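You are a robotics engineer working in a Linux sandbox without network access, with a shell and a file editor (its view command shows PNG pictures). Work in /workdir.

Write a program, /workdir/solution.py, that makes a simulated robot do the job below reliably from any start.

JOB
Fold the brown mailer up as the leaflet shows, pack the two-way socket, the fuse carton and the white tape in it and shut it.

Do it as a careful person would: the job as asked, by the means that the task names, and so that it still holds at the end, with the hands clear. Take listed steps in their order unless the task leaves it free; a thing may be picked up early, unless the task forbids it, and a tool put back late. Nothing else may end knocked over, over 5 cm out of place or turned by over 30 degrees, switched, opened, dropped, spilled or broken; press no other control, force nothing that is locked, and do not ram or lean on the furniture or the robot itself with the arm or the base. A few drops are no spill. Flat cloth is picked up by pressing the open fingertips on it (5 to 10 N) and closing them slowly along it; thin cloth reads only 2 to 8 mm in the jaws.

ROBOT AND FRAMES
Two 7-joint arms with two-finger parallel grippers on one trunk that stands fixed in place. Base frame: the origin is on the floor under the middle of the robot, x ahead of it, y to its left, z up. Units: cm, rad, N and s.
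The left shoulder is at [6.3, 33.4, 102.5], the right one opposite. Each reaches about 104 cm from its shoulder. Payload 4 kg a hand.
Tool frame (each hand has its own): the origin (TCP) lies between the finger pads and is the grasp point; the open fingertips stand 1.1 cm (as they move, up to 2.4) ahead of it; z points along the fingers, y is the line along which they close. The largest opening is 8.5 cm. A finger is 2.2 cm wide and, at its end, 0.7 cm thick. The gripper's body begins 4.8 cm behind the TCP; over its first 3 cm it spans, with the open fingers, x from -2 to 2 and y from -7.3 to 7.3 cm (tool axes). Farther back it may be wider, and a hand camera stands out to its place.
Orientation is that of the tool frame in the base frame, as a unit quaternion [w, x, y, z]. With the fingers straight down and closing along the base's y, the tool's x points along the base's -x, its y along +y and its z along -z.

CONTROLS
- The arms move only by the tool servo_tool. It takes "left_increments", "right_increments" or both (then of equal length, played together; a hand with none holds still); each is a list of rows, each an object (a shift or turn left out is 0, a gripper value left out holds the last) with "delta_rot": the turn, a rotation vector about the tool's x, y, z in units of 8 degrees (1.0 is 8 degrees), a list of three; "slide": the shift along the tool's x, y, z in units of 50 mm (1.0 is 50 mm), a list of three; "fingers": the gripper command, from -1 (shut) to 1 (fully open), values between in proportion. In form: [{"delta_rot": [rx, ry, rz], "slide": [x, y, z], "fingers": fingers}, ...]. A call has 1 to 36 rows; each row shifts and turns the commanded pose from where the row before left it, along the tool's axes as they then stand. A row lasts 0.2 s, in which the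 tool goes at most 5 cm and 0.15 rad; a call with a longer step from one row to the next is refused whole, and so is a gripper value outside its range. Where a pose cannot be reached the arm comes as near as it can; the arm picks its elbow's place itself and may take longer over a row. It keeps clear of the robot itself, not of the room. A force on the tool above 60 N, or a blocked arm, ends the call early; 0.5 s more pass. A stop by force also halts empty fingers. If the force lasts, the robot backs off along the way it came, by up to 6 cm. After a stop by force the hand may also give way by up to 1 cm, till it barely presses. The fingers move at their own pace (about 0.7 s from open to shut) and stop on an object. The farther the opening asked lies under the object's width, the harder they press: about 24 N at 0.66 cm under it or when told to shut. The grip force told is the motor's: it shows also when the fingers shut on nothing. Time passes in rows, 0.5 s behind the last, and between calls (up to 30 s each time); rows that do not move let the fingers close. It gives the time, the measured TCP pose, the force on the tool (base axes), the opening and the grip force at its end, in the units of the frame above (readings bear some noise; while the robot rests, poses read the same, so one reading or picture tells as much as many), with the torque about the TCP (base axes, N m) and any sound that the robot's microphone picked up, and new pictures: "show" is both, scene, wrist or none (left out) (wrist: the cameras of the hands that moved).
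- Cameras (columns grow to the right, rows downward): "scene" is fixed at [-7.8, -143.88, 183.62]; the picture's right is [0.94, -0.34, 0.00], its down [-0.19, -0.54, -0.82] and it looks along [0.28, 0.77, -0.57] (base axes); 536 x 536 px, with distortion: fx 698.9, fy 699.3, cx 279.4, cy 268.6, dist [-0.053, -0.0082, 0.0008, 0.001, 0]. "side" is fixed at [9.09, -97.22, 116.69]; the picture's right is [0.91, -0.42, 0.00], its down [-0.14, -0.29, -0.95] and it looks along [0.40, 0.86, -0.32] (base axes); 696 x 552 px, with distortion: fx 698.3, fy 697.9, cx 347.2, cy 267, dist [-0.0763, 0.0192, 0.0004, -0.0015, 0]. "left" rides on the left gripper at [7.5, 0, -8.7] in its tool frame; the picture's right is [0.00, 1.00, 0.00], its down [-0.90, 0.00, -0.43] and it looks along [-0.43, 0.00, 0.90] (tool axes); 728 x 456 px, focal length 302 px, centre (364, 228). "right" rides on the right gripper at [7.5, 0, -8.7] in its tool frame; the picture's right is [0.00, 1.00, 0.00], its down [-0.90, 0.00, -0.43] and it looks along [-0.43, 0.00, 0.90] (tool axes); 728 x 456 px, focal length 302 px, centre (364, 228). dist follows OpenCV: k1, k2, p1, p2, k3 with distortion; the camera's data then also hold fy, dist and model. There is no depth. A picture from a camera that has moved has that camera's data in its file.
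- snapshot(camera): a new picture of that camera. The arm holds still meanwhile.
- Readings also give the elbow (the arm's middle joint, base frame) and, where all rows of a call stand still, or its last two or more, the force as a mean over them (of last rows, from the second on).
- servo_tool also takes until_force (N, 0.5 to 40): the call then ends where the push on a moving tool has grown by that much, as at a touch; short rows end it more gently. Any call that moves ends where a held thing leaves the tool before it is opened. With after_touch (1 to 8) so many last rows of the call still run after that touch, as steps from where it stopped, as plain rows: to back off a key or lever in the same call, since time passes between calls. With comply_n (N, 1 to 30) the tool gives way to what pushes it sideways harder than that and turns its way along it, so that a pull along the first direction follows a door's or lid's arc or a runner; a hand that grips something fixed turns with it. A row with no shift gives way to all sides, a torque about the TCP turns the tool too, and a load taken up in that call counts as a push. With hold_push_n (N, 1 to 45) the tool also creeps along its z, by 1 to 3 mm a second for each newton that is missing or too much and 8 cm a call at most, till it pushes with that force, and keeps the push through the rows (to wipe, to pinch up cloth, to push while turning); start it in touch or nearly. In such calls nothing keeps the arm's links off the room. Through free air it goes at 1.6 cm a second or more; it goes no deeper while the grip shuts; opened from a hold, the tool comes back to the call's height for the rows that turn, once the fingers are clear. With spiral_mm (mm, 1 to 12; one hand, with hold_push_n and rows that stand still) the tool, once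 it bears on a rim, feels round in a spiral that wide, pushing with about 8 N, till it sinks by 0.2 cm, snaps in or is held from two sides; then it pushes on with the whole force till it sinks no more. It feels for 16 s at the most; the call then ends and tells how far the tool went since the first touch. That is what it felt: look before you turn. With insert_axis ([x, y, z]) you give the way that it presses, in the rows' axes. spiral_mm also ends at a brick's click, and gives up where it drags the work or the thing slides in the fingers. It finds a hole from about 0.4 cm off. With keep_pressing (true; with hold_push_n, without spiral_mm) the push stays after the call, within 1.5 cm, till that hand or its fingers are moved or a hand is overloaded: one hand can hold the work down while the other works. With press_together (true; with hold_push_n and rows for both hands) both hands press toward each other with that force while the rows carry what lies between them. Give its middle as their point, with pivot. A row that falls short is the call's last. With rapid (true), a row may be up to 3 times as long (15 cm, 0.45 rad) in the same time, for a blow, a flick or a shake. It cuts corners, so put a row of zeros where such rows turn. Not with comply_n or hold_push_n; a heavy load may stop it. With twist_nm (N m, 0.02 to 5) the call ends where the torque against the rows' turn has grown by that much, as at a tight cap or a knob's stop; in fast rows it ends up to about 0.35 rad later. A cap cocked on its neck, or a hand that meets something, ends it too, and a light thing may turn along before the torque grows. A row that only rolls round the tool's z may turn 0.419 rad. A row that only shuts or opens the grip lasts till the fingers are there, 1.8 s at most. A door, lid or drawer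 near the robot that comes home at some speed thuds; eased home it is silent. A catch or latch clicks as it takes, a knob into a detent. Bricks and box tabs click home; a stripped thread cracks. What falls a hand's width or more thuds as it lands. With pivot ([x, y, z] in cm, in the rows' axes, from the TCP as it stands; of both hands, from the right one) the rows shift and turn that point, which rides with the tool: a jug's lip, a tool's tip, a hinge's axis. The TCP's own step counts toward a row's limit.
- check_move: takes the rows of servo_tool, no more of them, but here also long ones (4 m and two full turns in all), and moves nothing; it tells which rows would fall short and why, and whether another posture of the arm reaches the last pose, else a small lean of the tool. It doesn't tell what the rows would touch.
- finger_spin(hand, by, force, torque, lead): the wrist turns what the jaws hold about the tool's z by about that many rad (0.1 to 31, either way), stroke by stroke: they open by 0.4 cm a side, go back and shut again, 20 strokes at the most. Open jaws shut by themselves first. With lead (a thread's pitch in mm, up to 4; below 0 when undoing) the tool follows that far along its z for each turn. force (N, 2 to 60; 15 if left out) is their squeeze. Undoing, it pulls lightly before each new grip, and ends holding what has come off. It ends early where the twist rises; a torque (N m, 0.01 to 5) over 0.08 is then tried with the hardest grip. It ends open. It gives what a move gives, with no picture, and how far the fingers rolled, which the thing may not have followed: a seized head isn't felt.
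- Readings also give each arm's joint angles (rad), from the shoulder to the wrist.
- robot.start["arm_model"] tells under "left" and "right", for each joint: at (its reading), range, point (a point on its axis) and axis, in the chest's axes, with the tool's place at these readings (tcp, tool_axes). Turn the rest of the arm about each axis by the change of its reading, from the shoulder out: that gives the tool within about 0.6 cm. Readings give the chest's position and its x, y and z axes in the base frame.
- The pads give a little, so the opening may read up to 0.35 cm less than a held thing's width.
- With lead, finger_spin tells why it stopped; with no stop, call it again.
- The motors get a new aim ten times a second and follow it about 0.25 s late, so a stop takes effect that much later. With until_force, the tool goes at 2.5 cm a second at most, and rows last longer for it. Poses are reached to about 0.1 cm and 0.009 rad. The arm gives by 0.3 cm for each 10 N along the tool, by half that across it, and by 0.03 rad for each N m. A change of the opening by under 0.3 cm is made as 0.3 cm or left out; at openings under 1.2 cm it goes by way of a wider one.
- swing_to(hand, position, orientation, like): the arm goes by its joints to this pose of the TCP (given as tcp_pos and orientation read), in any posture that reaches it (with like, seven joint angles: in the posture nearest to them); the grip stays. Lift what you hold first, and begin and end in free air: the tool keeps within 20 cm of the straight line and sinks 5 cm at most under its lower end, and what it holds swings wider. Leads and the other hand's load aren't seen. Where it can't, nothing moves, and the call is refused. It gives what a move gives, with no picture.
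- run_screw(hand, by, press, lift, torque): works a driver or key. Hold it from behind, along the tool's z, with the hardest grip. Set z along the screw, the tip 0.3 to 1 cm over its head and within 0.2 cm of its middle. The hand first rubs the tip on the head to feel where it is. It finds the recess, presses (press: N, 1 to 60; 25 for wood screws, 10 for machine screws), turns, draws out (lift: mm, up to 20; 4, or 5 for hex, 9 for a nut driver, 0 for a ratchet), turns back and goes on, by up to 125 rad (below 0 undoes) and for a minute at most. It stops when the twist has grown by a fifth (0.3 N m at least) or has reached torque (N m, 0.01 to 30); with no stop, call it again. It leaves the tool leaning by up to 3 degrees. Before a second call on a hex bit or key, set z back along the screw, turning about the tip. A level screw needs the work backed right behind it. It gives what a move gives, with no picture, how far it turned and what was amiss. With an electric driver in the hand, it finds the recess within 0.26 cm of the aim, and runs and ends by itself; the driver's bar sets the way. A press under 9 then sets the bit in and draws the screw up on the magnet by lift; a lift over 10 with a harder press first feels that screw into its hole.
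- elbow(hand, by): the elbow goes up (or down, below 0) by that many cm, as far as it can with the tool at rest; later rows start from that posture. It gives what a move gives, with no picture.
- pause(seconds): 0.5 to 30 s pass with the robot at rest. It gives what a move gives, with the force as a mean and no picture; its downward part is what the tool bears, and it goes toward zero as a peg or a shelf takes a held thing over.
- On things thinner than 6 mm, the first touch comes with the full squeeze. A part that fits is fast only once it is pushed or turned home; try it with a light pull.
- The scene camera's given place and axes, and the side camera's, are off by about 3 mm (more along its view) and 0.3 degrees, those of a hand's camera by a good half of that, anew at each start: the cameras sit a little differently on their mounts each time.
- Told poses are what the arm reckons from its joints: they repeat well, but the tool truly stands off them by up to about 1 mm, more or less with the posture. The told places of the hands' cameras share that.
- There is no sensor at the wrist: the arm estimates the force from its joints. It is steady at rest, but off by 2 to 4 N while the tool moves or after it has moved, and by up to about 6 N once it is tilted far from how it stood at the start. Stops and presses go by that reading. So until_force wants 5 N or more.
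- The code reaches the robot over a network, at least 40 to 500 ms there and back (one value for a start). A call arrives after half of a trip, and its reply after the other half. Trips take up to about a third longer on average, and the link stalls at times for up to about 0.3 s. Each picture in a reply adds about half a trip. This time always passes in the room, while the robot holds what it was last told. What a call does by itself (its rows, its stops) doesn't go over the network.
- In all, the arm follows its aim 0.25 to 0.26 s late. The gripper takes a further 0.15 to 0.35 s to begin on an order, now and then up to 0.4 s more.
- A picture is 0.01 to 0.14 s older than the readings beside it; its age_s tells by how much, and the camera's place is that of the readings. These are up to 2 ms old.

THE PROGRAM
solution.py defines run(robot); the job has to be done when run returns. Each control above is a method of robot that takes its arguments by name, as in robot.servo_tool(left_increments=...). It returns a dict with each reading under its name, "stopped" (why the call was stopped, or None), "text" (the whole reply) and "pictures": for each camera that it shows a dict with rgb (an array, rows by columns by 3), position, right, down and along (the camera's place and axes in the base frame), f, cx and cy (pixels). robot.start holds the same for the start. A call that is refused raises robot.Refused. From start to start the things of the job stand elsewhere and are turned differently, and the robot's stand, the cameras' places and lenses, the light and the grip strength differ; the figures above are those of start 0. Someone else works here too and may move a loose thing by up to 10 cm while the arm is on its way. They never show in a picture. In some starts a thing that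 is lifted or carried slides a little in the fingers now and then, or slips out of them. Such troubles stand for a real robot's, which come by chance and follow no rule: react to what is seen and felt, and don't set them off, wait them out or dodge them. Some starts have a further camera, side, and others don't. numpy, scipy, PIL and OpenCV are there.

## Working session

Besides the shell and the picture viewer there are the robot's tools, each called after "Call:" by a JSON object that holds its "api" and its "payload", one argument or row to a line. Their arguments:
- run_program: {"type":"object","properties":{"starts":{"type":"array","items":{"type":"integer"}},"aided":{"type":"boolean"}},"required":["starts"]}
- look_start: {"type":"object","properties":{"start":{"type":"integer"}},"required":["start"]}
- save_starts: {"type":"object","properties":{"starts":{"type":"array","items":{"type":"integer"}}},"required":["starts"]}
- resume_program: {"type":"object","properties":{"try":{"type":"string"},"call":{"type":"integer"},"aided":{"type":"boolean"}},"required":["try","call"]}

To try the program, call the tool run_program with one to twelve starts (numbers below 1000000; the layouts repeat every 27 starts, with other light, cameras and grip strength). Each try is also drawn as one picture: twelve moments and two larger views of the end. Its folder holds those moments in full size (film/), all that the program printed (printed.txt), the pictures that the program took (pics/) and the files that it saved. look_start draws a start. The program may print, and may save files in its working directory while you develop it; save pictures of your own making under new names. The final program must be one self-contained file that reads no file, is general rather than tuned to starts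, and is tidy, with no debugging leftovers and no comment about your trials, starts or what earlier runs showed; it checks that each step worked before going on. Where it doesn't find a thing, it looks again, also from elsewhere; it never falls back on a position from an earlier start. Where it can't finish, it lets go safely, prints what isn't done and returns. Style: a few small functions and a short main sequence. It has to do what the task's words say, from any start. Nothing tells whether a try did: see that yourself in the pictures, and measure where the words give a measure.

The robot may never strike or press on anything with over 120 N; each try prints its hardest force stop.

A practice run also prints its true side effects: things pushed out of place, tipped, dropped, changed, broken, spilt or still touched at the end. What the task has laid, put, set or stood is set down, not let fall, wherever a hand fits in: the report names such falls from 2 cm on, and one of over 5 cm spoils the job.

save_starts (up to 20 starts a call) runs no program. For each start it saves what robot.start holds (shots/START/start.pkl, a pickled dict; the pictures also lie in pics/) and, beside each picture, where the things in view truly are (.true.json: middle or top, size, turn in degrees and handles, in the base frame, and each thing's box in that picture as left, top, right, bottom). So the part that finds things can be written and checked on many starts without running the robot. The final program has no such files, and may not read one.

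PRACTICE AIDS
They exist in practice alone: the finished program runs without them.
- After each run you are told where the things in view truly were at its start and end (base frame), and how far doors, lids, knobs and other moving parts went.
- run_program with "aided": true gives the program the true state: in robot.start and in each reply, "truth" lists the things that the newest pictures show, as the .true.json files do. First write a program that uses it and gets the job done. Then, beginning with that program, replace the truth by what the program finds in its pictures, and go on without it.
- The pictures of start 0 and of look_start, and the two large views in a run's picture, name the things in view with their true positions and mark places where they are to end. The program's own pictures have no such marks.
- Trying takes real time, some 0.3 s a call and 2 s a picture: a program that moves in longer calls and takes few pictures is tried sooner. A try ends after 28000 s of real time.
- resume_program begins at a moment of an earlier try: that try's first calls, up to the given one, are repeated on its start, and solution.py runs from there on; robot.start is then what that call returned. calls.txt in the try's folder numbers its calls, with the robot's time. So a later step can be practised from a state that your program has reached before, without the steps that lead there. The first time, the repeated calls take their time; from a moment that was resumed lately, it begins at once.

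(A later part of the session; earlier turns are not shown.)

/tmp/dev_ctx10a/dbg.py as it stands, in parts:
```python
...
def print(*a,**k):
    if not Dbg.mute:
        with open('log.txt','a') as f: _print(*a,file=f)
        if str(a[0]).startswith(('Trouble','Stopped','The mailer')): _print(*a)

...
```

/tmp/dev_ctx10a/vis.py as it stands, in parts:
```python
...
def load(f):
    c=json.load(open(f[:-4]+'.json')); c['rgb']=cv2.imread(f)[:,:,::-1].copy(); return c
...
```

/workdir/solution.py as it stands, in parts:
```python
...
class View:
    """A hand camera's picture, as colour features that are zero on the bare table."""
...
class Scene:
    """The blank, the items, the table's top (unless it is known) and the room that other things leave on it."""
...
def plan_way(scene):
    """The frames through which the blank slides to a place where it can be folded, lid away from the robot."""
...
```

View /tmp/e.png

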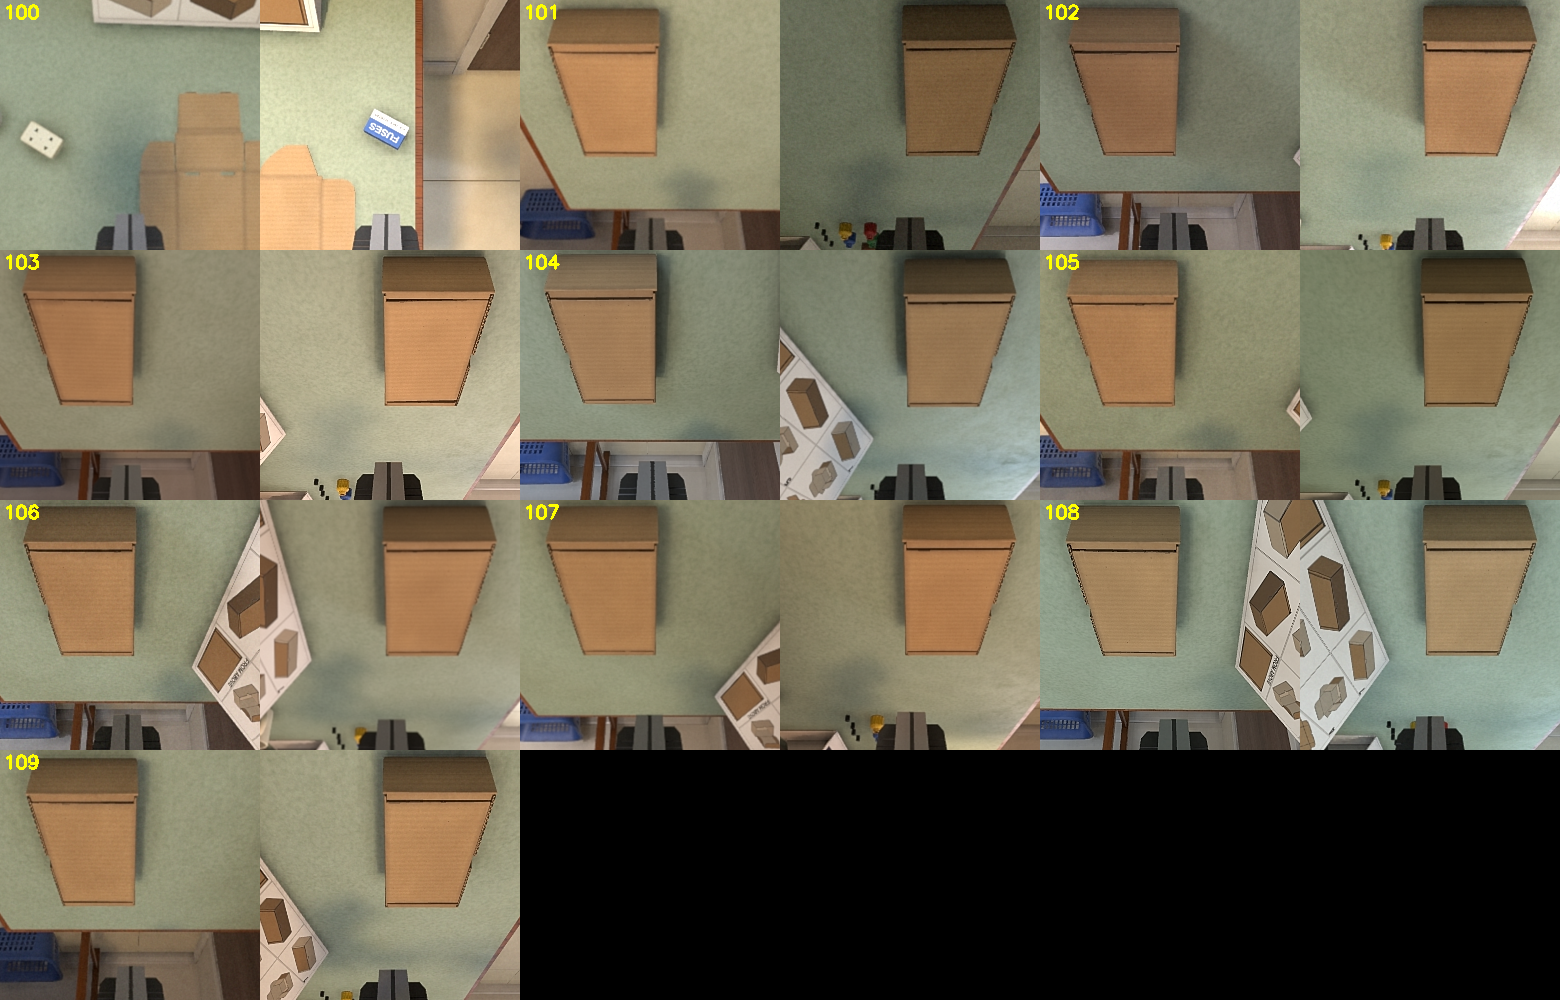

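```bash
cd /workdir; cat > dev/regtop.py <<'E'
import sys,glob,os; sys.path.insert(0,'/workdir'); sys.path.insert(0,'/tmp')
import json, numpy as np, cv2
import solution as S, solution_068 as O
def pic(p):
    c=json.load(open(p+'.json')); c={k:np.array(v) if isinstance(v,list) else v for k,v in c.items()}; c['rgb']=cv2.imread(p+'.png')[...,::-1]; return c
seen=set()
for d in sorted(glob.glob('/workdir/runs/0[5-9]*_start*'))[::-1]:
    s=int(d.split('start')[-1])
    names=[d+'/pics/'+n for n in('007_right','008_left','010_right','011_left')]
    if s in seen or not all(os.path.exists(n+'.png') for n in names): continue
    p=[pic(n) for n in names]
    if abs(p[0]['position'][2]-118.7)>1: continue
    seen.add(s)
    try:
        a=S.Scene([S.View(x,0.) for x in p],None); b=O.Scene([O.View(x,0.) for x in p])
        print(s, round(a.near_edge,1), round(b.near_edge,1), int(a.top.sum()*.16), int((b.inside>0).sum()*.16), round(S.plan_way(a)[-1].origin[0],1), round(O.plan_way(b)[-1].origin[0],1), end=' | ')
    except Exception as e: print(s,'ERR',e)
E
time python3 dev/regtop.py
```

```text
real	0m2.312s
user	0m2.006s
sys	0m0.064s
```

```bash
cd /workdir; cat runs/068_start101/pics/007_right.json | head -c 400; ls runs/068_start101/pics | head -20 | tr '\n' ' '; ls runs/063_start40/pics | head -20 | tr '\n' ' '
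```

```text
{"position": [55.56, -24.03, 121.08], "right": [0.0028, -1.0, -0.0011], "down": [-0.9016, -0.003, 0.4326], "along": [-0.4327, -0.0003, -0.9016], "f": 302.5, "cx": 364.0, "cy": 228.0, "age_s": 0.038}000_left.json 000_left.png 000_right.json 000_right.png 000_scene.json 000_scene.png 000_side.json 000_side.png 007_right.json 007_right.png 008_left.json 008_left.png 010_right.json 010_right.png 011_left.json 011_left.png 019_right.json 019_right.png 035_right.json 035_right.png 000_left.json 000_left.png 000_right.json 000_right.png 000_scene.json 000_scene.png 000_side.json 000_side.png 007_right.json 007_right.png 008_left.json 008_left.png 010_right.json 010_right.png 011_left.json 011_left.png 020_right.json 020_right.png 036_right.json 036_right.png 
```

```bash
cd /workdir; sed -i 's/118.7)>1/121)>1/' dev/regtop.py; time python3 dev/regtop.py
```

```text
109 31.6 31.6 6116 6053 45.1 45.1 | 108 21.2 21.2 8225 8152 38.2 38.2 | 107 20.0 20.0 8383 8319 44.0 44.0 | 106 26.8 26.8 7290 7220 41.8 41.8 | 105 31.6 31.6 6782 6715 45.1 45.1 | 104 22.0 22.0 7411 7342 43.0 43.0 | 103 31.6 31.6 6789 6722 45.1 45.1 | 102 31.6 31.6 6425 6360 45.1 45.1 | 101 36.4 36.4 6601 6537 43.8 43.8 | 100 31.6 31.6 6094 6031 45.1 45.1 | 40 36.4 36.4 6287 6221 43.8 43.8 | 31 36.4 36.4 6853 6789 43.8 43.8 | 26 26.0 26.0 7989 7925 44.0 44.0 | 25 26.4 26.4 7327 7258 41.9 41.9 | 24 31.6 31.6 6818 6751 45.1 45.1 | 23 22.0 22.0 7400 7331 43.0 43.0 | 22 31.6 31.6 6772 6705 45.1 45.1 | 36 31.6 31.6 6798 6731 45.1 45.1 | 20 36.8 36.8 6566 6502 44.2 44.2 | 18 21.2 21.2 7871 7799 40.2 40.2 | 17 36.4 36.4 6600 6536 43.8 43.8 | 15 26.4 26.4 6977 6910 43.9 43.9 | 12 21.2 21.2 8610 8535 44.2 44.2 | 38 31.6 31.6 6472 6406 45.1 45.1 | 37 21.6 21.6 7403 7334 42.6 42.6 | 33 21.6 21.6 7838 7767 44.1 44.1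 | 21 31.6 31.6 6453 6388 45.1 45.1 | 35 36.4 36.4 6576 6513 43.8 43.8 | 32 36.4 36.4 5987 5924 43.8 43.8 | 29 26.8 26.8 7928 7865 42.3 42.3 | 16 36.4 36.4 5975 5912 43.8 43.8 | 14 36.4 36.4 6308 6243 43.8 43.8 | 1 31.6 31.6 6098 6035 45.1 45.1 | 0 21.2 21.2 8237 8164 37.7 37.7 | 7 31.2 31.2 7415 7352 44.7 44.7 | 3 21.6 21.6 7029 6968 38.6 38.6 | 19 32.0 32.0 6095 6032 45.5 45.5 | 4 36.4 36.4 6885 6821 43.8 43.8 | 
real	3m29.685s
user	3m29.211s
sys	0m0.408s
```

Call:
{"api": "run_program", "payload": {
  "starts": [100,110,111,112,113,114,115,116,117,118,119,120]
}}

```text
start 100: the program ran to its end; ended at 1493 s after 544 calls; force stops 0; side effects: none; picture: runs/069_start100/film.png
truly, at the start (base frame, cm): brown mailer middle [56.3, 16.1, 72.2], turned 139.0 degrees; two-way socket middle [66.3, -10.6, 73.0], turned -123.0 degrees; brown mailer inside top [56.0, 15.8, 72.3], turned 139.0 degrees; fuse carton middle [67.6, -20.8, 72.9], turned 62.0 degrees; white tape middle [77.4, 39.9, 72.9], turned 52.0 degrees; brown mailer left lid wing middle [53.1, -4.3, 72.2], turned to -0.0 degrees (shut 90.0, open 0.0); brown mailer right outer wall middle [46.5, 24.6, 72.2], turned to 0.0 degrees (shut 90.0, open 0.0); brown mailer right wall top middle [43.9, 26.9, 72.2], turned to -0.0 degrees (shut 90.0, open 0.0); brown mailer right front ear middle [52.9, 30.5, 72.2], turned to -0.0 degrees (shut 90.0, open 0.0); brown mailer right inner wall middle [41.3, 29.2, 72.2], turned to -0.0 degrees (shut 90.0, open 0.0); brown mailer right back ear middle [41.5, 17.5, 72.2], turned to -0.0 degrees (shut 90.0, open 0.0); brown mailer left back ear middle [59.6, 1.7, 72.2], turned to -0.0 degrees (shut 90.0, open 0.0); brown mailer tuck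 flap middle [39.3, -3.3, 72.1], turned to 0.0 degrees (shut 90.0, open 0.0); brown mailer front wall middle [62.0, 22.7, 72.2], turned to -0.0 degrees (shut 90.0, open 0.0); brown mailer lid middle [44.8, 2.9, 72.2], turned to -0.0 degrees (shut 90.0, open 0.0); brown mailer back wall middle [50.5, 9.4, 72.2], turned to 0.0 degrees (shut 90.0, open 0.0)
truly, at the end (base frame, cm): brown mailer middle [53.0, -0.1, 72.1], turned -90.0 degrees; two-way socket middle [53.6, -6.1, 73.3], turned 1.0 degrees; brown mailer inside top [53.4, -0.1, 72.3], turned -90.0 degrees; fuse carton middle [53.4, 5.6, 73.2], turned -178.0 degrees; white tape middle [53.4, -0.1, 73.2], turned -142.0 degrees
truly, parts that move: brown mailer left lid wing turns from 90 (shut) to 0 (open) degrees: -0 at the start, -20.2 to 155.7 on the way, 92.9 at the end; brown mailer right outer wall turns from 90 (shut) to 0 (open) degrees: 0 at the start, 0 to 90.5 on the way, 89.6 at the end; brown mailer right wall top turns from 90 (shut) to 0 (open) degrees: -0 at the start, -0.6 to 89.4 on the way, 87.5 at the end; brown mailer right front ear turns from 90 (shut) to 0 (open) degrees: -0 at the start, -44 to 149 on the way, 89.5 at the end; brown mailer right inner wall turns from 90 (shut) to 0 (open) degrees: -0 at the start, -0 to 138.7 on the way, 91.8 at the end; brown mailer right back ear turns from 90 (shut) to 0 (open) degrees: -0 at the start, -46.7 to 146.6 on the way, 89.5 at the end; brown mailer left back ear turns from 90 (shut) to 0 (open) degrees: -0 at the start, -46.7 to 145 on the way, 89.5 at the end; brown mailer tuck flap turns from 90 (shut) to 0 (open) degrees: 0 at the start, -1 to 120 on the way, 90.7 at the end
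The mailer is folded, packed and shut.

start 110: the program ran to its end; ended at 1334 s after 480 calls; force stops 0; side effects: none; picture: runs/069_start110/film.png
truly, at the start (base frame, cm): brown mailer middle [42.0, -11.4, 72.1], turned -106.0 degrees; two-way socket middle [38.9, -41.6, 73.0], turned 117.0 degrees; brown mailer inside top [42.4, -11.6, 72.3], turned -106.0 degrees; fuse carton middle [53.1, -37.4, 72.9], turned -174.0 degrees; white tape middle [59.7, 2.7, 72.9], turned -115.0 degrees; brown mailer left back ear middle [53.7, -2.3, 72.1], turned to 0.0 degrees (shut 90.0, open 0.0); brown mailer left outer wall middle [45.6, 1.0, 72.1], turned to -0.0 degrees (shut 90.0, open 0.0); brown mailer left wall top middle [46.6, 4.4, 72.1], turned to 0.0 degrees (shut 90.0, open 0.0); brown mailer left lid wing middle [61.9, -5.7, 72.1], turned to 0.0 degrees (shut 90.0, open 0.0); brown mailer left inner wall middle [47.5, 7.7, 72.1], turned to 0.0 degrees (shut 90.0, open 0.0); brown mailer right inner wall middle [36.5, -30.6, 72.1], turned to 0.0 degrees (shut 90.0, open 0.0); brown mailer back wall middle [50.5, -13.9, 72.1], turned to -0.0 degrees (shut 90.0, open 0.0); brown mailer right wall top middle [37.5, -27.3, 72.1], turned to 0.0 degrees (shut 90.0, open 0.0); brown mailer right back ear middle [47.0, -25.4, 72.1], turned to 0.0 degrees (shut 90.0, open 0.0); brown mailer lid middle [58.8, -16.3, 72.1], turned to -0.0 degrees (shut 90.0, open 0.0); brown mailer left front ear middle [37.0, 2.5, 72.1], turned to -0.0 degrees (shut 90.0, open 0.0)
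truly, at the end (base frame, cm): brown mailer middle [53.1, -0.7, 72.1], turned -90.0 degrees; two-way socket middle [53.2, -6.6, 73.3], turned 0.0 degrees; brown mailer inside top [53.5, -0.7, 72.3], turned -90.0 degrees; fuse carton middle [53.4, 4.9, 73.2], turned 0.0 degrees; white tape middle [53.1, -0.7, 73.2], turned 72.0 degrees; red plug shell middle [59.9, 47.9, 74.2], turned -90.0 degrees; green plug shell middle [59.8, 55.2, 74.2], turned -50.0 degrees; yellow plug shell middle [67.1, 47.9, 74.2], turned -70.0 degrees; blue plug shell middle [67.1, 55.2, 74.2], turned -30.0 degrees
truly, parts that move: brown mailer left back ear turns from 90 (shut) to 0 (open) degrees: 0 at the start, -49.2 to 145.1 on the way, 89.5 at the end; brown mailer left outer wall turns from 90 (shut) to 0 (open) degrees: -0 at the start, -0 to 90.5 on the way, 89.6 at the end; brown mailer left wall top turns from 90 (shut) to 0 (open) degrees: 0 at the start, 0 to 91.1 on the way, 88.7 at the end; brown mailer left lid wing turns from 90 (shut) to 0 (open) degrees: 0 at the start, -20.4 to 155 on the way, 92.4 at the end; brown mailer left inner wall turns from 90 (shut) to 0 (open) degrees: 0 at the start, 0 to 134 on the way, 90.6 at the end; brown mailer right inner wall turns from 90 (shut) to 0 (open) degrees: 0 at the start, 0 to 138.5 on the way, 87.4 at the end; brown mailer back wall turns from 90 (shut) to 0 (open) degrees: -0 at the start, -0 to 153.5 on the way, 91.1 at the end; brown mailer right wall top turns from 90 (shut) to 0 (open) degrees: 0 at the start, -0.6 to 94 on the way, 91.9 at the end
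The mailer is folded, packed and shut.

start 111: the program ran to its end; ended at 1477 s after 562 calls; force stops 0; side effects: none; picture: runs/069_start111/film.png
truly, at the start (base frame, cm): brown mailer middle [35.0, 2.4, 72.1], turned -129.0 degrees; two-way socket middle [58.2, -20.3, 73.0], turned 62.0 degrees; brown mailer inside top [35.3, 2.2, 72.3], turned -129.0 degrees; fuse carton middle [49.1, -17.7, 73.2], turned 134.0 degrees; white tape middle [54.9, 27.8, 72.9], turned -141.0 degrees; brown mailer left inner wall middle [47.5, 17.9, 72.2], turned to -0.0 degrees (shut 90.0, open 0.0); brown mailer right lid wing middle [41.6, -17.1, 72.1], turned to 0.0 degrees (shut 90.0, open 0.0); brown mailer left wall top middle [45.4, 15.3, 72.2], turned to -0.0 degrees (shut 90.0, open 0.0); brown mailer tuck flap middle [55.0, -13.8, 72.1], turned to 0.0 degrees (shut 90.0, open 0.0); brown mailer left outer wall middle [43.2, 12.5, 72.2], turned to -0.0 degrees (shut 90.0, open 0.0); brown mailer left back ear middle [49.3, 6.3, 72.2], turned to 0.0 degrees (shut 90.0, open 0.0); brown mailer left front ear middle [35.8, 17.2, 72.2], turned to -0.0 degrees (shut 90.0, open 0.0); brown mailer lid middle [48.5, -8.5, 72.1], turned to -0.0 degrees (shut 90.0, open 0.0); brown mailer right back ear middle [34.2, -12.3, 72.1], turned to 0.0 degrees (shut 90.0, open 0.0); brown mailer left lid wing middle [55.5, 0.0, 72.1], turned to 0.0 degrees (shut 90.0, open 0.0); brown mailer back wall middle [41.8, -3.1, 72.1], turned to -0.0 degrees (shut 90.0, open 0.0)
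truly, at the end (base frame, cm): brown mailer middle [53.0, -0.5, 72.1], turned -90.0 degrees; two-way socket middle [53.6, -6.4, 73.3], turned -1.0 degrees; brown mailer inside top [53.4, -0.5, 72.3], turned -90.0 degrees; fuse carton middle [53.8, 5.2, 73.2], turned -179.0 degrees; white tape middle [53.9, -0.5, 73.2], turned 33.0 degrees
truly, parts that move: brown mailer left inner wall turns from 90 (shut) to 0 (open) degrees: -0 at the start, -0.1 to 135.3 on the way, 89.8 at the end; brown mailer right lid wing turns from 90 (shut) to 0 (open) degrees: 0 at the start, 0 to 158.4 on the way, 92 at the end; brown mailer left wall top turns from 90 (shut) to 0 (open) degrees: -0 at the start, -0.1 to 92.6 on the way, 89.6 at the end; brown mailer tuck flap turns from 90 (shut) to 0 (open) degrees: 0 at the start, -0.7 to 120.1 on the way, 91 at the end; brown mailer left outer wall turns from 90 (shut) to 0 (open) degrees: -0 at the start, -0 to 90.6 on the way, 89.6 at the end; brown mailer left back ear turns from 90 (shut) to 0 (open) degrees: 0 at the start, -45.1 to 148.2 on the way, 89.5 at the end; brown mailer left front ear turns from 90 (shut) to 0 (open) degrees: -0 at the start, -41.3 to 147.4 on the way, 89.5 at the end; brown mailer lid turns from 90 (shut) to 0 (open) degrees: -0 at the start, -30.5 to 88.7 on the way, 88.6 at the end
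The mailer is folded, packed and shut.

start 112: the program ran to its end; ended at 1379 s after 487 calls; force stops 0; side effects: none; picture: runs/069_start112/film.png
truly, at the start (base frame, cm): brown mailer middle [53.9, -11.9, 72.1], turned -102.0 degrees; two-way socket middle [47.8, -39.9, 73.0], turned 170.0 degrees; brown mailer inside top [54.3, -12.0, 72.3], turned -102.0 degrees; fuse carton middle [62.6, -35.1, 72.9], turned -49.0 degrees; white tape middle [63.3, 23.0, 72.9], turned 0.0 degrees; brown mailer left inner wall middle [58.2, 7.6, 72.1], turned to 0.0 degrees (shut 90.0, open 0.0); brown mailer left wall top middle [57.4, 4.2, 72.1], turned to 0.0 degrees (shut 90.0, open 0.0); brown mailer left outer wall middle [56.7, 0.8, 72.1], turned to -0.0 degrees (shut 90.0, open 0.0); brown mailer left front ear middle [48.0, 1.7, 72.1], turned to -0.0 degrees (shut 90.0, open 0.0); brown mailer left back ear middle [64.9, -2.0, 72.1], turned to 0.0 degrees (shut 90.0, open 0.0); brown mailer front wall middle [45.3, -10.0, 72.1], turned to 0.0 degrees (shut 90.0, open 0.0); brown mailer right inner wall middle [49.7, -31.3, 72.1], turned to 0.0 degrees (shut 90.0, open 0.0); brown mailer right wall top middle [50.4, -28.0, 72.1], turned to 0.0 degrees (shut 90.0, open 0.0); brown mailer right outer wall middle [51.1, -24.6, 72.1], turned to -0.0 degrees (shut 90.0, open 0.0); brown mailer left lid wing middle [73.3, -4.9, 72.1], turned to 0.0 degrees (shut 90.0, open 0.0); brown mailer back wall middle [62.5, -13.8, 72.1], turned to -0.0 degrees (shut 90.0, open 0.0)
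truly, at the end (base frame, cm): brown mailer middle [53.1, -0.4, 72.1], turned -90.0 degrees; two-way socket middle [54.0, -6.3, 73.3], turned 0.0 degrees; brown mailer inside top [53.5, -0.4, 72.3], turned -90.0 degrees; fuse carton middle [53.9, 5.1, 73.2], turned -179.0 degrees; white tape middle [53.8, -0.4, 73.2], turned -176.0 degrees
truly, parts that move: brown mailer left inner wall turns from 90 (shut) to 0 (open) degrees: 0 at the start, 0 to 138.8 on the way, 91 at the end; brown mailer left wall top turns from 90 (shut) to 0 (open) degrees: 0 at the start, 0 to 91.5 on the way, 88.3 at the end; brown mailer left outer wall turns from 90 (shut) to 0 (open) degrees: -0 at the start, -0 to 90.6 on the way, 89.6 at the end; brown mailer left front ear turns from 90 (shut) to 0 (open) degrees: -0 at the start, -44.6 to 149.7 on the way, 89.5 at the end; brown mailer left back ear turns from 90 (shut) to 0 (open) degrees: 0 at the start, -46.8 to 147.4 on the way, 89.5 at the end; brown mailer front wall turns from 90 (shut) to 0 (open) degrees: 0 at the start, 0 to 151 on the way, 89.2 at the end; brown mailer right inner wall turns from 90 (shut) to 0 (open) degrees: 0 at the start, 0 to 139 on the way, 87.4 at the end; brown mailer right wall top turns from 90 (shut) to 0 (open) degrees: 0 at the start, -0.6 to 94 on the way, 91.9 at the end
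The mailer is folded, packed and shut.

start 113: the program ran to its end; ended at 1326 s after 534 calls; force stops 0; side effects: none; picture: runs/069_start113/film.png
truly, at the start (base frame, cm): brown mailer middle [55.4, 5.7, 72.2], turned -87.0 degrees; two-way socket middle [54.5, -24.9, 73.0], turned -81.0 degrees; brown mailer inside top [55.8, 5.7, 72.3], turned -87.0 degrees; fuse carton middle [73.1, -14.2, 72.9], turned 124.0 degrees; white tape middle [65.1, 42.0, 72.9], turned 17.0 degrees; brown mailer right inner wall middle [56.4, -14.2, 72.2], turned to -0.0 degrees (shut 90.0, open 0.0); brown mailer right wall top middle [56.2, -10.8, 72.2], turned to -0.0 degrees (shut 90.0, open 0.0); brown mailer right outer wall middle [56.0, -7.3, 72.2], turned to 0.0 degrees (shut 90.0, open 0.0); brown mailer right front ear middle [47.3, -6.7, 72.2], turned to -0.0 degrees (shut 90.0, open 0.0); brown mailer left wall top middle [54.5, 22.2, 72.2], turned to -0.0 degrees (shut 90.0, open 0.0); brown mailer left outer wall middle [54.7, 18.7, 72.2], turned to 0.0 degrees (shut 90.0, open 0.0); brown mailer left front ear middle [46.1, 17.2, 72.2], turned to -0.0 degrees (shut 90.0, open 0.0); brown mailer left inner wall middle [54.3, 25.6, 72.2], turned to -0.0 degrees (shut 90.0, open 0.0); brown mailer left back ear middle [63.4, 18.1, 72.2], turned to -0.0 degrees (shut 90.0, open 0.0); brown mailer right back ear middle [64.6, -5.8, 72.2], turned to -0.0 degrees (shut 90.0, open 0.0); brown mailer front wall middle [46.6, 5.2, 72.2], turned to -0.0 degrees (shut 90.0, open 0.0)
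truly, at the end (base frame, cm): brown mailer middle [52.8, -0.2, 72.1], turned -90.0 degrees; two-way socket middle [53.4, -5.6, 73.3], turned 179.0 degrees; brown mailer inside top [53.2, -0.2, 72.3], turned -90.0 degrees; fuse carton middle [71.1, -23.6, 72.9], turned 124.0 degrees; white tape middle [65.1, 42.0, 72.9], turned 17.0 degrees; brown mailer right lid wing middle [59.7, -11.2, 83.9], turned to 0.1 degrees (shut 90.0, open 0.0); brown mailer left lid wing middle [59.8, 10.8, 83.8], turned to -2.6 degrees (shut 90.0, open 0.0); brown mailer right wall top middle [52.8, -9.7, 78.4], turned to 91.0 degrees (shut 90.0, open 0.0); brown mailer left wall top middle [52.8, 9.3, 78.4], turned to 90.6 degrees (shut 90.0, open 0.0); brown mailer tuck flap middle [61.5, -0.2, 91.9], turned to 0.1 degrees (shut 90.0, open 0.0); brown mailer right outer wall middle [52.8, -10.0, 75.3], turned to 89.6 degrees (shut 90.0, open 0.0); brown mailer left outer wall middle [52.8, 9.7, 75.3], turned to 89.6 degrees (shut 90.0, open 0.0); brown mailer right front ear middle [49.7, -9.7, 75.2], turned to 89.5 degrees (shut 90.0, open 0.0); brown mailer left front ear middle [49.7, 9.3, 75.2], turned to 89.5 degrees (shut 90.0, open 0.0); brown mailer right inner wall middle [52.8, -9.3, 75.3], turned to 88.3 degrees (shut 90.0, open 0.0); brown mailer left inner wall middle [52.8, 8.9, 75.3], turned to 88.8 degrees (shut 90.0, open 0.0)
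truly, parts that move: brown mailer right inner wall turns from 90 (shut) to 0 (open) degrees: -0 at the start, -0 to 138.7 on the way, 88.3 at the end; brown mailer right wall top turns from 90 (shut) to 0 (open) degrees: -0 at the start, -0.6 to 92.4 on the way, 91 at the end; brown mailer right outer wall turns from 90 (shut) to 0 (open) degrees: 0 at the start, -0.1 to 90.5 on the way, 89.6 at the end; brown mailer right front ear turns from 90 (shut) to 0 (open) degrees: -0 at the start, -45.2 to 148.8 on the way, 89.5 at the end; brown mailer left wall top turns from 90 (shut) to 0 (open) degrees: -0 at the start, -0 to 93.1 on the way, 90.6 at the end; brown mailer left outer wall turns from 90 (shut) to 0 (open) degrees: 0 at the start, 0 to 90.5 on the way, 89.6 at the end; brown mailer left front ear turns from 90 (shut) to 0 (open) degrees: -0 at the start, -45.2 to 146.9 on the way, 89.5 at the end; brown mailer left inner wall turns from 90 (shut) to 0 (open) degrees: -0 at the start, -0 to 138.9 on the way, 88.8 at the end
Stopped: the fuse carton could not be packed. Not done: pack the fuse carton, pack the white tape, fold the tuck flap, fold the right wing, fold the left wing, shut the lid, draw the hands back.

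start 114: the program ran to its end; ended at 1563 s after 534 calls; force stops 0; side effects: none; picture: runs/069_start114/film.png
truly, at the start (base frame, cm): brown mailer middle [38.7, -1.7, 72.2], turned -69.0 degrees; two-way socket middle [34.8, -26.1, 73.0], turned -86.0 degrees; brown mailer inside top [39.0, -1.5, 72.3], turned -69.0 degrees; fuse carton middle [62.4, -22.6, 72.9], turned -154.0 degrees; white tape middle [51.2, 37.6, 72.9], turned 49.0 degrees; brown mailer left lid wing middle [51.1, 14.9, 72.2], turned to -0.0 degrees (shut 90.0, open 0.0); brown mailer left back ear middle [42.5, 12.6, 72.2], turned to -0.0 degrees (shut 90.0, open 0.0); brown mailer lid middle [55.0, 4.5, 72.2], turned to -0.0 degrees (shut 90.0, open 0.0); brown mailer tuck flap middle [62.7, 7.5, 72.1], turned to 0.0 degrees (shut 90.0, open 0.0); brown mailer back wall middle [46.9, 1.5, 72.2], turned to 0.0 degrees (shut 90.0, open 0.0); brown mailer left outer wall middle [34.0, 10.5, 72.2], turned to 0.0 degrees (shut 90.0, open 0.0); brown mailer left wall top middle [32.8, 13.8, 72.2], turned to -0.0 degrees (shut 90.0, open 0.0); brown mailer left inner wall middle [31.6, 17.0, 72.2], turned to -0.0 degrees (shut 90.0, open 0.0); brown mailer right inner wall middle [45.7, -20.3, 72.2], turned to -0.0 degrees (shut 90.0, open 0.0); brown mailer right wall top middle [44.5, -17.1, 72.2], turned to -0.0 degrees (shut 90.0, open 0.0); brown mailer right outer wall middle [43.3, -13.8, 72.2], turned to 0.0 degrees (shut 90.0, open 0.0)
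truly, at the end (base frame, cm): brown mailer middle [53.0, -0.9, 72.1], turned -90.0 degrees; two-way socket middle [53.8, -6.8, 73.3], turned -180.0 degrees; brown mailer inside top [53.4, -0.9, 72.3], turned -90.0 degrees; fuse carton middle [53.7, 4.8, 73.2], turned -178.0 degrees; white tape middle [53.6, -0.9, 73.2], turned -137.0 degrees; red plug shell middle [54.9, 57.9, 74.2], turned -90.0 degrees; green plug shell middle [54.9, 65.1, 74.2], turned -50.0 degrees; yellow plug shell middle [62.1, 57.9, 74.2], turned -70.0 degrees; blue plug shell middle [62.1, 65.1, 74.2], turned -30.0 degrees
truly, parts that move: brown mailer left lid wing turns from 90 (shut) to 0 (open) degrees: -0 at the start, -20.7 to 154.9 on the way, 91.1 at the end; brown mailer left back ear turns from 90 (shut) to 0 (open) degrees: -0 at the start, -42.5 to 148.1 on the way, 89.5 at the end; brown mailer lid turns from 90 (shut) to 0 (open) degrees: -0 at the start, -26.8 to 89.8 on the way, 89.7 at the end; brown mailer tuck flap turns from 90 (shut) to 0 (open) degrees: 0 at the start, -0.5 to 120.3 on the way, 89.9 at the end; brown mailer back wall turns from 90 (shut) to 0 (open) degrees: 0 at the start, 0 to 151.7 on the way, 91.1 at the end; brown mailer left outer wall turns from 90 (shut) to 0 (open) degrees: 0 at the start, 0 to 90.5 on the way, 89.6 at the end; brown mailer left wall top turns from 90 (shut) to 0 (open) degrees: -0 at the start, -0 to 93.9 on the way, 90.7 at the end; brown mailer left inner wall turns from 90 (shut) to 0 (open) degrees: -0 at the start, -0 to 140 on the way, 88.6 at the end
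The mailer is folded, packed and shut.

start 115: the program ran to its end; ended at 1424 s after 524 calls; force stops 0; side effects: none; picture: runs/069_start115/film.png
truly, at the start (base frame, cm): brown mailer middle [59.1, -5.0, 72.2], turned 116.0 degrees; two-way socket middle [70.2, -34.7, 73.0], turned -110.0 degrees; brown mailer inside top [58.7, -5.2, 72.3], turned 116.0 degrees; fuse carton middle [54.3, -35.9, 72.9], turned 37.0 degrees; white tape middle [70.0, 17.0, 72.9], turned 97.0 degrees; brown mailer right wall top middle [51.9, 9.8, 72.2], turned to -0.0 degrees (shut 90.0, open 0.0); brown mailer right outer wall middle [53.4, 6.7, 72.2], turned to 0.0 degrees (shut 90.0, open 0.0); brown mailer right inner wall middle [50.4, 12.9, 72.2], turned to -0.0 degrees (shut 90.0, open 0.0); brown mailer right front ear middle [61.6, 9.6, 72.2], turned to -0.0 degrees (shut 90.0, open 0.0); brown mailer left lid wing middle [48.1, -22.6, 72.2], turned to -0.0 degrees (shut 90.0, open 0.0); brown mailer right back ear middle [46.0, 2.0, 72.2], turned to -0.0 degrees (shut 90.0, open 0.0); brown mailer left back ear middle [56.5, -19.6, 72.2], turned to -0.0 degrees (shut 90.0, open 0.0); brown mailer front wall middle [67.0, -1.2, 72.2], turned to -0.0 degrees (shut 90.0, open 0.0); brown mailer back wall middle [51.1, -8.9, 72.2], turned to 0.0 degrees (shut 90.0, open 0.0); brown mailer left inner wall middle [67.7, -22.9, 72.2], turned to -0.0 degrees (shut 90.0, open 0.0); brown mailer right lid wing middle [38.5, -2.7, 72.2], turned to -0.0 degrees (shut 90.0, open 0.0)
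truly, at the end (base frame, cm): brown mailer middle [53.0, -0.6, 72.1], turned -90.0 degrees; two-way socket middle [53.4, -6.6, 73.3], turned -180.0 degrees; brown mailer inside top [53.4, -0.6, 72.3], turned -90.0 degrees; fuse carton middle [53.2, 4.9, 73.2], turned -178.0 degrees; white tape middle [52.9, -0.7, 73.2], turned -87.0 degrees
truly, parts that move: brown mailer right wall top turns from 90 (shut) to 0 (open) degrees: -0 at the start, -0.6 to 91.1 on the way, 89 at the end; brown mailer right outer wall turns from 90 (shut) to 0 (open) degrees: 0 at the start, 0 to 90.5 on the way, 89.6 at the end; brown mailer right inner wall turns from 90 (shut) to 0 (open) degrees: -0 at the start, -0 to 140.2 on the way, 90.4 at the end; brown mailer right front ear turns from 90 (shut) to 0 (open) degrees: -0 at the start, -30.6 to 148.7 on the way, 89.5 at the end; brown mailer left lid wing turns from 90 (shut) to 0 (open) degrees: -0 at the start, -20.8 to 159 on the way, 94.8 at the end; brown mailer right back ear turns from 90 (shut) to 0 (open) degrees: -0 at the start, -41.5 to 141.8 on the way, 89.5 at the end; brown mailer left back ear turns from 90 (shut) to 0 (open) degrees: -0 at the start, -41.5 to 146.8 on the way, 89.5 at the end; brown mailer front wall turns from 90 (shut) to 0 (open) degrees: -0 at the start, -0 to 147.7 on the way, 89.2 at the end
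The mailer is folded, packed and shut.

start 116: the program ran to its end; ended at 1328 s after 500 calls; force stops 0; side effects: none; picture: runs/069_start116/film.png
truly, at the start (base frame, cm): brown mailer middle [58.8, -12.2, 72.2], turned -42.0 degrees; two-way socket middle [47.7, -30.9, 73.0], turned -112.0 degrees; brown mailer inside top [59.1, -11.9, 72.3], turned -42.0 degrees; fuse carton middle [57.4, -33.6, 72.9], turned -178.0 degrees; white tape middle [61.6, 27.4, 72.9], turned -18.0 degrees; brown mailer left back ear middle [55.8, 2.3, 72.2], turned to -0.0 degrees (shut 90.0, open 0.0); brown mailer left lid wing middle [62.5, 8.2, 72.2], turned to -0.0 degrees (shut 90.0, open 0.0); brown mailer left wall top middle [46.6, -1.0, 72.2], turned to -0.0 degrees (shut 90.0, open 0.0); brown mailer left inner wall middle [44.1, 1.3, 72.2], turned to -0.0 degrees (shut 90.0, open 0.0); brown mailer left outer wall middle [49.2, -3.4, 72.2], turned to 0.0 degrees (shut 90.0, open 0.0); brown mailer right front ear middle [61.8, -26.7, 72.2], turned to -0.0 degrees (shut 90.0, open 0.0); brown mailer back wall middle [64.8, -5.7, 72.2], turned to 0.0 degrees (shut 90.0, open 0.0); brown mailer lid middle [70.6, 0.7, 72.2], turned to -0.0 degrees (shut 90.0, open 0.0); brown mailer front wall middle [52.9, -18.6, 72.2], turned to -0.0 degrees (shut 90.0, open 0.0); brown mailer left front ear middle [44.1, -10.5, 72.2], turned to -0.0 degrees (shut 90.0, open 0.0); brown mailer tuck flap middle [76.2, 6.8, 72.1], turned to 0.0 degrees (shut 90.0, open 0.0)
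truly, at the end (base frame, cm): brown mailer middle [53.0, -0.8, 72.1], turned -90.0 degrees; two-way socket middle [53.2, -6.9, 73.3], turned 0.0 degrees; brown mailer inside top [53.4, -0.8, 72.3], turned -90.0 degrees; fuse carton middle [53.3, 4.8, 73.2], turned 1.0 degrees; white tape middle [53.2, -0.8, 73.2], turned 169.0 degrees
truly, parts that move: brown mailer left back ear turns from 90 (shut) to 0 (open) degrees: -0 at the start, -46 to 147.1 on the way, 89.5 at the end; brown mailer left lid wing turns from 90 (shut) to 0 (open) degrees: -0 at the start, -20.9 to 158.1 on the way, 90.9 at the end; brown mailer left wall top turns from 90 (shut) to 0 (open) degrees: -0 at the start, -0 to 92.6 on the way, 89.3 at the end; brown mailer left inner wall turns from 90 (shut) to 0 (open) degrees: -0 at the start, -0 to 141 on the way, 90 at the end; brown mailer left outer wall turns from 90 (shut) to 0 (open) degrees: 0 at the start, 0 to 90.5 on the way, 89.6 at the end; brown mailer right front ear turns from 90 (shut) to 0 (open) degrees: -0 at the start, -49.7 to 147 on the way, 89.5 at the end; brown mailer back wall turns from 90 (shut) to 0 (open) degrees: 0 at the start, 0 to 152.6 on the way, 91 at the end; brown mailer lid turns from 90 (shut) to 0 (open) degrees: -0 at the start, -30.3 to 88.7 on the way, 88.7 at the end
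The mailer is folded, packed and shut.

start 117: the program ran to its end; ended at 1391 s after 535 calls; force stops 0; side effects: none; picture: runs/069_start117/film.png
truly, at the start (base frame, cm): brown mailer middle [50.7, 4.1, 72.1], turned -56.0 degrees; two-way socket middle [45.3, -21.3, 73.0], turned -160.0 degrees; brown mailer inside top [51.1, 4.3, 72.3], turned -56.0 degrees; fuse carton middle [55.9, -26.1, 72.9], turned 22.0 degrees; white tape middle [64.0, 32.6, 72.9], turned 168.0 degrees; brown mailer left back ear middle [51.3, 18.9, 72.1], turned to 0.0 degrees (shut 90.0, open 0.0); brown mailer left wall top middle [41.6, 17.8, 72.1], turned to 0.0 degrees (shut 90.0, open 0.0); brown mailer left inner wall middle [39.7, 20.7, 72.1], turned to 0.0 degrees (shut 90.0, open 0.0); brown mailer right front ear middle [50.2, -10.7, 72.1], turned to -0.0 degrees (shut 90.0, open 0.0); brown mailer left lid wing middle [59.2, 23.0, 72.1], turned to 0.0 degrees (shut 90.0, open 0.0); brown mailer left outer wall middle [43.5, 14.9, 72.1], turned to -0.0 degrees (shut 90.0, open 0.0); brown mailer right inner wall middle [61.8, -12.5, 72.1], turned to 0.0 degrees (shut 90.0, open 0.0); brown mailer right wall top middle [59.9, -9.6, 72.1], turned to 0.0 degrees (shut 90.0, open 0.0); brown mailer right outer wall middle [58.0, -6.7, 72.1], turned to -0.0 degrees (shut 90.0, open 0.0); brown mailer back wall middle [58.1, 9.0, 72.1], turned to -0.0 degrees (shut 90.0, open 0.0); brown mailer left front ear middle [36.9, 9.3, 72.1], turned to -0.0 degrees (shut 90.0, open 0.0)
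truly, at the end (base frame, cm): brown mailer middle [53.1, -1.1, 72.1], turned -90.0 degrees; two-way socket middle [34.3, -30.8, 73.0], turned -160.0 degrees; brown mailer inside top [53.5, -1.1, 72.3], turned -90.0 degrees; fuse carton middle [55.8, -31.3, 72.9], turned 24.0 degrees; white tape middle [63.8, 37.2, 72.9], turned 168.0 degrees; brown mailer right lid wing middle [60.2, -12.1, 83.8], turned to 0.1 degrees (shut 90.0, open 0.0); brown mailer left lid wing middle [60.5, 9.9, 83.8], turned to -3.0 degrees (shut 90.0, open 0.0); brown mailer right wall top middle [53.1, -10.6, 78.4], turned to 92.7 degrees (shut 90.0, open 0.0); brown mailer left wall top middle [53.2, 8.4, 78.5], turned to 88.0 degrees (shut 90.0, open 0.0); brown mailer tuck flap middle [62.5, -1.1, 91.7], turned to 0.1 degrees (shut 90.0, open 0.0); brown mailer right outer wall middle [53.1, -10.9, 75.3], turned to 89.6 degrees (shut 90.0, open 0.0); brown mailer left outer wall middle [53.2, 8.8, 75.3], turned to 89.6 degrees (shut 90.0, open 0.0); brown mailer right front ear middle [49.9, -10.6, 75.2], turned to 89.5 degrees (shut 90.0, open 0.0); brown mailer left front ear middle [50.0, 8.4, 75.2], turned to 89.5 degrees (shut 90.0, open 0.0); brown mailer right inner wall middle [53.1, -10.2, 75.3], turned to 86.7 degrees (shut 90.0, open 0.0); brown mailer left inner wall middle [53.1, 8.1, 75.4], turned to 91.3 degrees (shut 90.0, open 0.0)
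truly, parts that move: brown mailer left back ear turns from 90 (shut) to 0 (open) degrees: 0 at the start, -48.3 to 145.9 on the way, 89.5 at the end; brown mailer left wall top turns from 90 (shut) to 0 (open) degrees: 0 at the start, 0 to 90.4 on the way, 88 at the end; brown mailer left inner wall turns from 90 (shut) to 0 (open) degrees: 0 at the start, 0 to 134.3 on the way, 91.3 at the end; brown mailer right front ear turns from 90 (shut) to 0 (open) degrees: -0 at the start, -38.6 to 148.8 on the way, 89.5 at the end; brown mailer left lid wing turns from 90 (shut) to 0 (open) degrees: 0 at the start, -20.8 to 36 on the way, -3 at the end; brown mailer left outer wall turns from 90 (shut) to 0 (open) degrees: -0 at the start, -0 to 90.5 on the way, 89.6 at the end; brown mailer right inner wall turns from 90 (shut) to 0 (open) degrees: 0 at the start, 0 to 137.9 on the way, 86.7 at the end; brown mailer right wall top turns from 90 (shut) to 0 (open) degrees: 0 at the start, -0.6 to 94 on the way, 92.7 at the end
Stopped: the two-way socket could not be packed. Not done: pack the two-way socket, pack the fuse carton, pack the white tape, fold the tuck flap, fold the right wing, fold the left wing, shut the lid, draw the hands back.

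start 118: the program ran to its end; ended at 1440 s after 501 calls; force stops 0; side effects: none; picture: runs/069_start118/film.png
truly, at the start (base frame, cm): brown mailer middle [38.4, 5.2, 72.2], turned -106.0 degrees; two-way socket middle [36.6, -24.3, 73.0], turned 107.0 degrees; brown mailer inside top [38.8, 5.1, 72.3], turned -106.0 degrees; fuse carton middle [48.1, -22.6, 72.9], turned -148.0 degrees; white tape middle [47.1, 39.4, 72.9], turned -24.0 degrees; brown mailer right lid wing middle [52.2, -10.2, 72.2], turned to -0.0 degrees (shut 90.0, open 0.0); brown mailer right back ear middle [43.5, -8.7, 72.2], turned to -0.0 degrees (shut 90.0, open 0.0); brown mailer left inner wall middle [43.9, 24.3, 72.2], turned to -0.0 degrees (shut 90.0, open 0.0); brown mailer left wall top middle [43.0, 21.0, 72.2], turned to -0.0 degrees (shut 90.0, open 0.0); brown mailer left back ear middle [50.1, 14.3, 72.2], turned to -0.0 degrees (shut 90.0, open 0.0); brown mailer right inner wall middle [33.0, -14.0, 72.2], turned to -0.0 degrees (shut 90.0, open 0.0); brown mailer left outer wall middle [42.0, 17.7, 72.2], turned to 0.0 degrees (shut 90.0, open 0.0); brown mailer right wall top middle [33.9, -10.7, 72.2], turned to -0.0 degrees (shut 90.0, open 0.0); brown mailer left lid wing middle [58.3, 11.0, 72.2], turned to -0.0 degrees (shut 90.0, open 0.0); brown mailer right outer wall middle [34.9, -7.3, 72.2], turned to 0.0 degrees (shut 90.0, open 0.0); brown mailer lid middle [55.2, 0.4, 72.2], turned to -0.0 degrees (shut 90.0, open 0.0)
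truly, at the end (base frame, cm): brown mailer middle [53.1, -0.7, 72.1], turned -90.0 degrees; two-way socket middle [53.7, -6.5, 73.3], turned 0.0 degrees; brown mailer inside top [53.5, -0.7, 72.3], turned -90.0 degrees; fuse carton middle [53.6, 5.0, 73.2], turned 1.0 degrees; white tape middle [53.5, -0.7, 73.2], turned 145.0 degrees; red plug shell middle [54.8, 62.9, 74.2], turned -90.0 degrees; yellow plug shell middle [62.1, 62.9, 74.2], turned -70.0 degrees; green plug shell middle [54.8, 70.2, 74.2], turned -50.0 degrees
truly, parts that move: brown mailer right lid wing turns from 90 (shut) to 0 (open) degrees: -0 at the start, -0 to 158 on the way, 92.8 at the end; brown mailer right back ear turns from 90 (shut) to 0 (open) degrees: -0 at the start, -43.9 to 145.5 on the way, 89.5 at the end; brown mailer left inner wall turns from 90 (shut) to 0 (open) degrees: -0 at the start, -0 to 140.3 on the way, 91.5 at the end; brown mailer left wall top turns from 90 (shut) to 0 (open) degrees: -0 at the start, -0.2 to 91.1 on the way, 87.9 at the end; brown mailer left back ear turns from 90 (shut) to 0 (open) degrees: -0 at the start, -43.9 to 144.5 on the way, 89.5 at the end; brown mailer right inner wall turns from 90 (shut) to 0 (open) degrees: -0 at the start, -0 to 140.5 on the way, 89.8 at the end; brown mailer left outer wall turns from 90 (shut) to 0 (open) degrees: 0 at the start, -0.1 to 90.5 on the way, 89.6 at the end; brown mailer right wall top turns from 90 (shut) to 0 (open) degrees: -0 at the start, -0.7 to 91.7 on the way, 89.6 at the end
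The mailer is folded, packed and shut.

start 119: the program ran to its end; ended at 1464 s after 563 calls; force stops 0; side effects: none; picture: runs/069_start119/film.png
truly, at the start (base frame, cm): brown mailer middle [43.4, 1.8, 72.1], turned -123.0 degrees; two-way socket middle [67.4, -12.3, 73.3], turned 154.0 degrees; brown mailer inside top [43.7, 1.6, 72.3], turned -123.0 degrees; fuse carton middle [54.9, -28.8, 72.9], turned 82.0 degrees; white tape middle [62.4, 29.0, 72.9], turned 21.0 degrees; brown mailer right lid wing middle [52.0, -17.0, 72.1], turned to 0.0 degrees (shut 90.0, open 0.0); brown mailer tuck flap middle [64.9, -12.3, 72.1], turned to -0.0 degrees (shut 90.0, open 0.0); brown mailer right back ear middle [44.1, -13.0, 72.2], turned to -0.0 degrees (shut 90.0, open 0.0); brown mailer lid middle [58.0, -7.7, 72.1], turned to -0.0 degrees (shut 90.0, open 0.0); brown mailer left inner wall middle [54.3, 18.5, 72.1], turned to 0.0 degrees (shut 90.0, open 0.0); brown mailer left wall top middle [52.4, 15.6, 72.1], turned to -0.0 degrees (shut 90.0, open 0.0); brown mailer left front ear middle [42.7, 16.6, 72.1], turned to -0.0 degrees (shut 90.0, open 0.0); brown mailer left outer wall middle [50.5, 12.7, 72.1], turned to -0.0 degrees (shut 90.0, open 0.0); brown mailer back wall middle [50.8, -3.0, 72.2], turned to 0.0 degrees (shut 90.0, open 0.0); brown mailer right inner wall middle [32.5, -14.9, 72.1], turned to -0.0 degrees (shut 90.0, open 0.0); brown mailer right wall top middle [34.4, -12.0, 72.1], turned to -0.0 degrees (shut 90.0, open 0.0)
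truly, at the end (base frame, cm): brown mailer middle [53.0, -0.4, 72.1], turned -90.0 degrees; two-way socket middle [53.4, -6.3, 73.3], turned -1.0 degrees; brown mailer inside top [53.4, -0.4, 72.3], turned -90.0 degrees; fuse carton middle [53.5, 5.2, 73.2], turned 2.0 degrees; white tape middle [53.6, -0.4, 73.2], turned -168.0 degrees
truly, parts that move: brown mailer right lid wing turns from 90 (shut) to 0 (open) degrees: 0 at the start, 0 to 155.2 on the way, 92.1 at the end; brown mailer tuck flap turns from 90 (shut) to 0 (open) degrees: -0 at the start, -1.1 to 120.3 on the way, 90.7 at the end; brown mailer right back ear turns from 90 (shut) to 0 (open) degrees: -0 at the start, -41.3 to 144.1 on the way, 89.5 at the end; brown mailer lid turns from 90 (shut) to 0 (open) degrees: -0 at the start, -27.8 to 89 on the way, 88.9 at the end; brown mailer left inner wall turns from 90 (shut) to 0 (open) degrees: 0 at the start, 0 to 134.1 on the way, 88.6 at the end; brown mailer left wall top turns from 90 (shut) to 0 (open) degrees: -0 at the start, -0 to 93.9 on the way, 90.7 at the end; brown mailer left front ear turns from 90 (shut) to 0 (open) degrees: -0 at the start, -52.4 to 151 on the way, 89.5 at the end; brown mailer left outer wall turns from 90 (shut) to 0 (open) degrees: -0 at the start, -0 to 90.5 on the way, 89.6 at the end
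The mailer is folded, packed and shut.

start 120: the program ran to its end; ended at 1525 s after 531 calls; force stops 0; side effects: none; picture: runs/069_start120/film.png
truly, at the start (base frame, cm): brown mailer middle [47.9, -9.6, 72.1], turned -123.0 degrees; two-way socket middle [52.9, -41.3, 73.0], turned 98.0 degrees; brown mailer inside top [48.3, -9.9, 72.3], turned -123.0 degrees; fuse carton middle [42.6, -34.4, 72.9], turned 17.0 degrees; white tape middle [45.3, 17.0, 72.9], turned -13.0 degrees; brown mailer right lid wing middle [56.7, -28.3, 72.1], turned to 0.0 degrees (shut 90.0, open 0.0); brown mailer left front ear middle [47.1, 5.1, 72.1], turned to -0.0 degrees (shut 90.0, open 0.0); brown mailer right back ear middle [48.8, -24.4, 72.1], turned to 0.0 degrees (shut 90.0, open 0.0); brown mailer left outer wall middle [54.9, 1.3, 72.1], turned to -0.0 degrees (shut 90.0, open 0.0); brown mailer right inner wall middle [37.2, -26.4, 72.1], turned to 0.0 degrees (shut 90.0, open 0.0); brown mailer left wall top middle [56.8, 4.3, 72.1], turned to 0.0 degrees (shut 90.0, open 0.0); brown mailer front wall middle [40.5, -4.9, 72.1], turned to 0.0 degrees (shut 90.0, open 0.0); brown mailer left inner wall middle [58.7, 7.1, 72.1], turned to 0.0 degrees (shut 90.0, open 0.0); brown mailer right wall top middle [39.0, -23.5, 72.1], turned to 0.0 degrees (shut 90.0, open 0.0); brown mailer right outer wall middle [40.9, -20.6, 72.1], turned to -0.0 degrees (shut 90.0, open 0.0); brown mailer left back ear middle [61.7, -4.2, 72.1], turned to 0.0 degrees (shut 90.0, open 0.0)
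truly, at the end (base frame, cm): brown mailer middle [53.0, -0.3, 72.1], turned -90.0 degrees; two-way socket middle [53.2, -6.2, 73.3], turned -1.0 degrees; brown mailer inside top [53.4, -0.3, 72.3], turned -90.0 degrees; fuse carton middle [53.1, 5.4, 73.2], turned -179.0 degrees; white tape middle [53.3, -0.2, 73.2], turned 172.0 degrees; red plug shell middle [54.9, 47.9, 74.2], turned -90.0 degrees; green plug shell middle [54.8, 55.2, 74.2], turned -50.0 degrees; yellow plug shell middle [62.1, 47.9, 74.2], turned -70.0 degrees; blue plug shell middle [62.1, 55.2, 74.2], turned -30.0 degrees
truly, parts that move: brown mailer right lid wing turns from 90 (shut) to 0 (open) degrees: 0 at the start, 0 to 157.1 on the way, 91.8 at the end; brown mailer left front ear turns from 90 (shut) to 0 (open) degrees: -0 at the start, -41 to 149.9 on the way, 89.5 at the end; brown mailer right back ear turns from 90 (shut) to 0 (open) degrees: 0 at the start, -44.5 to 145.4 on the way, 89.5 at the end; brown mailer left outer wall turns from 90 (shut) to 0 (open) degrees: -0 at the start, -0 to 90.6 on the way, 89.6 at the end; brown mailer right inner wall turns from 90 (shut) to 0 (open) degrees: 0 at the start, 0 to 139.3 on the way, 88.1 at the end; brown mailer left wall top turns from 90 (shut) to 0 (open) degrees: 0 at the start, 0 to 91.1 on the way, 87.7 at the end; brown mailer front wall turns from 90 (shut) to 0 (open) degrees: 0 at the start, 0 to 150.1 on the way, 89.3 at the end; brown mailer left inner wall turns from 90 (shut) to 0 (open) degrees: 0 at the start, 0 to 139.1 on the way, 91.6 at the end
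The mailer is folded, packed and shut.
```

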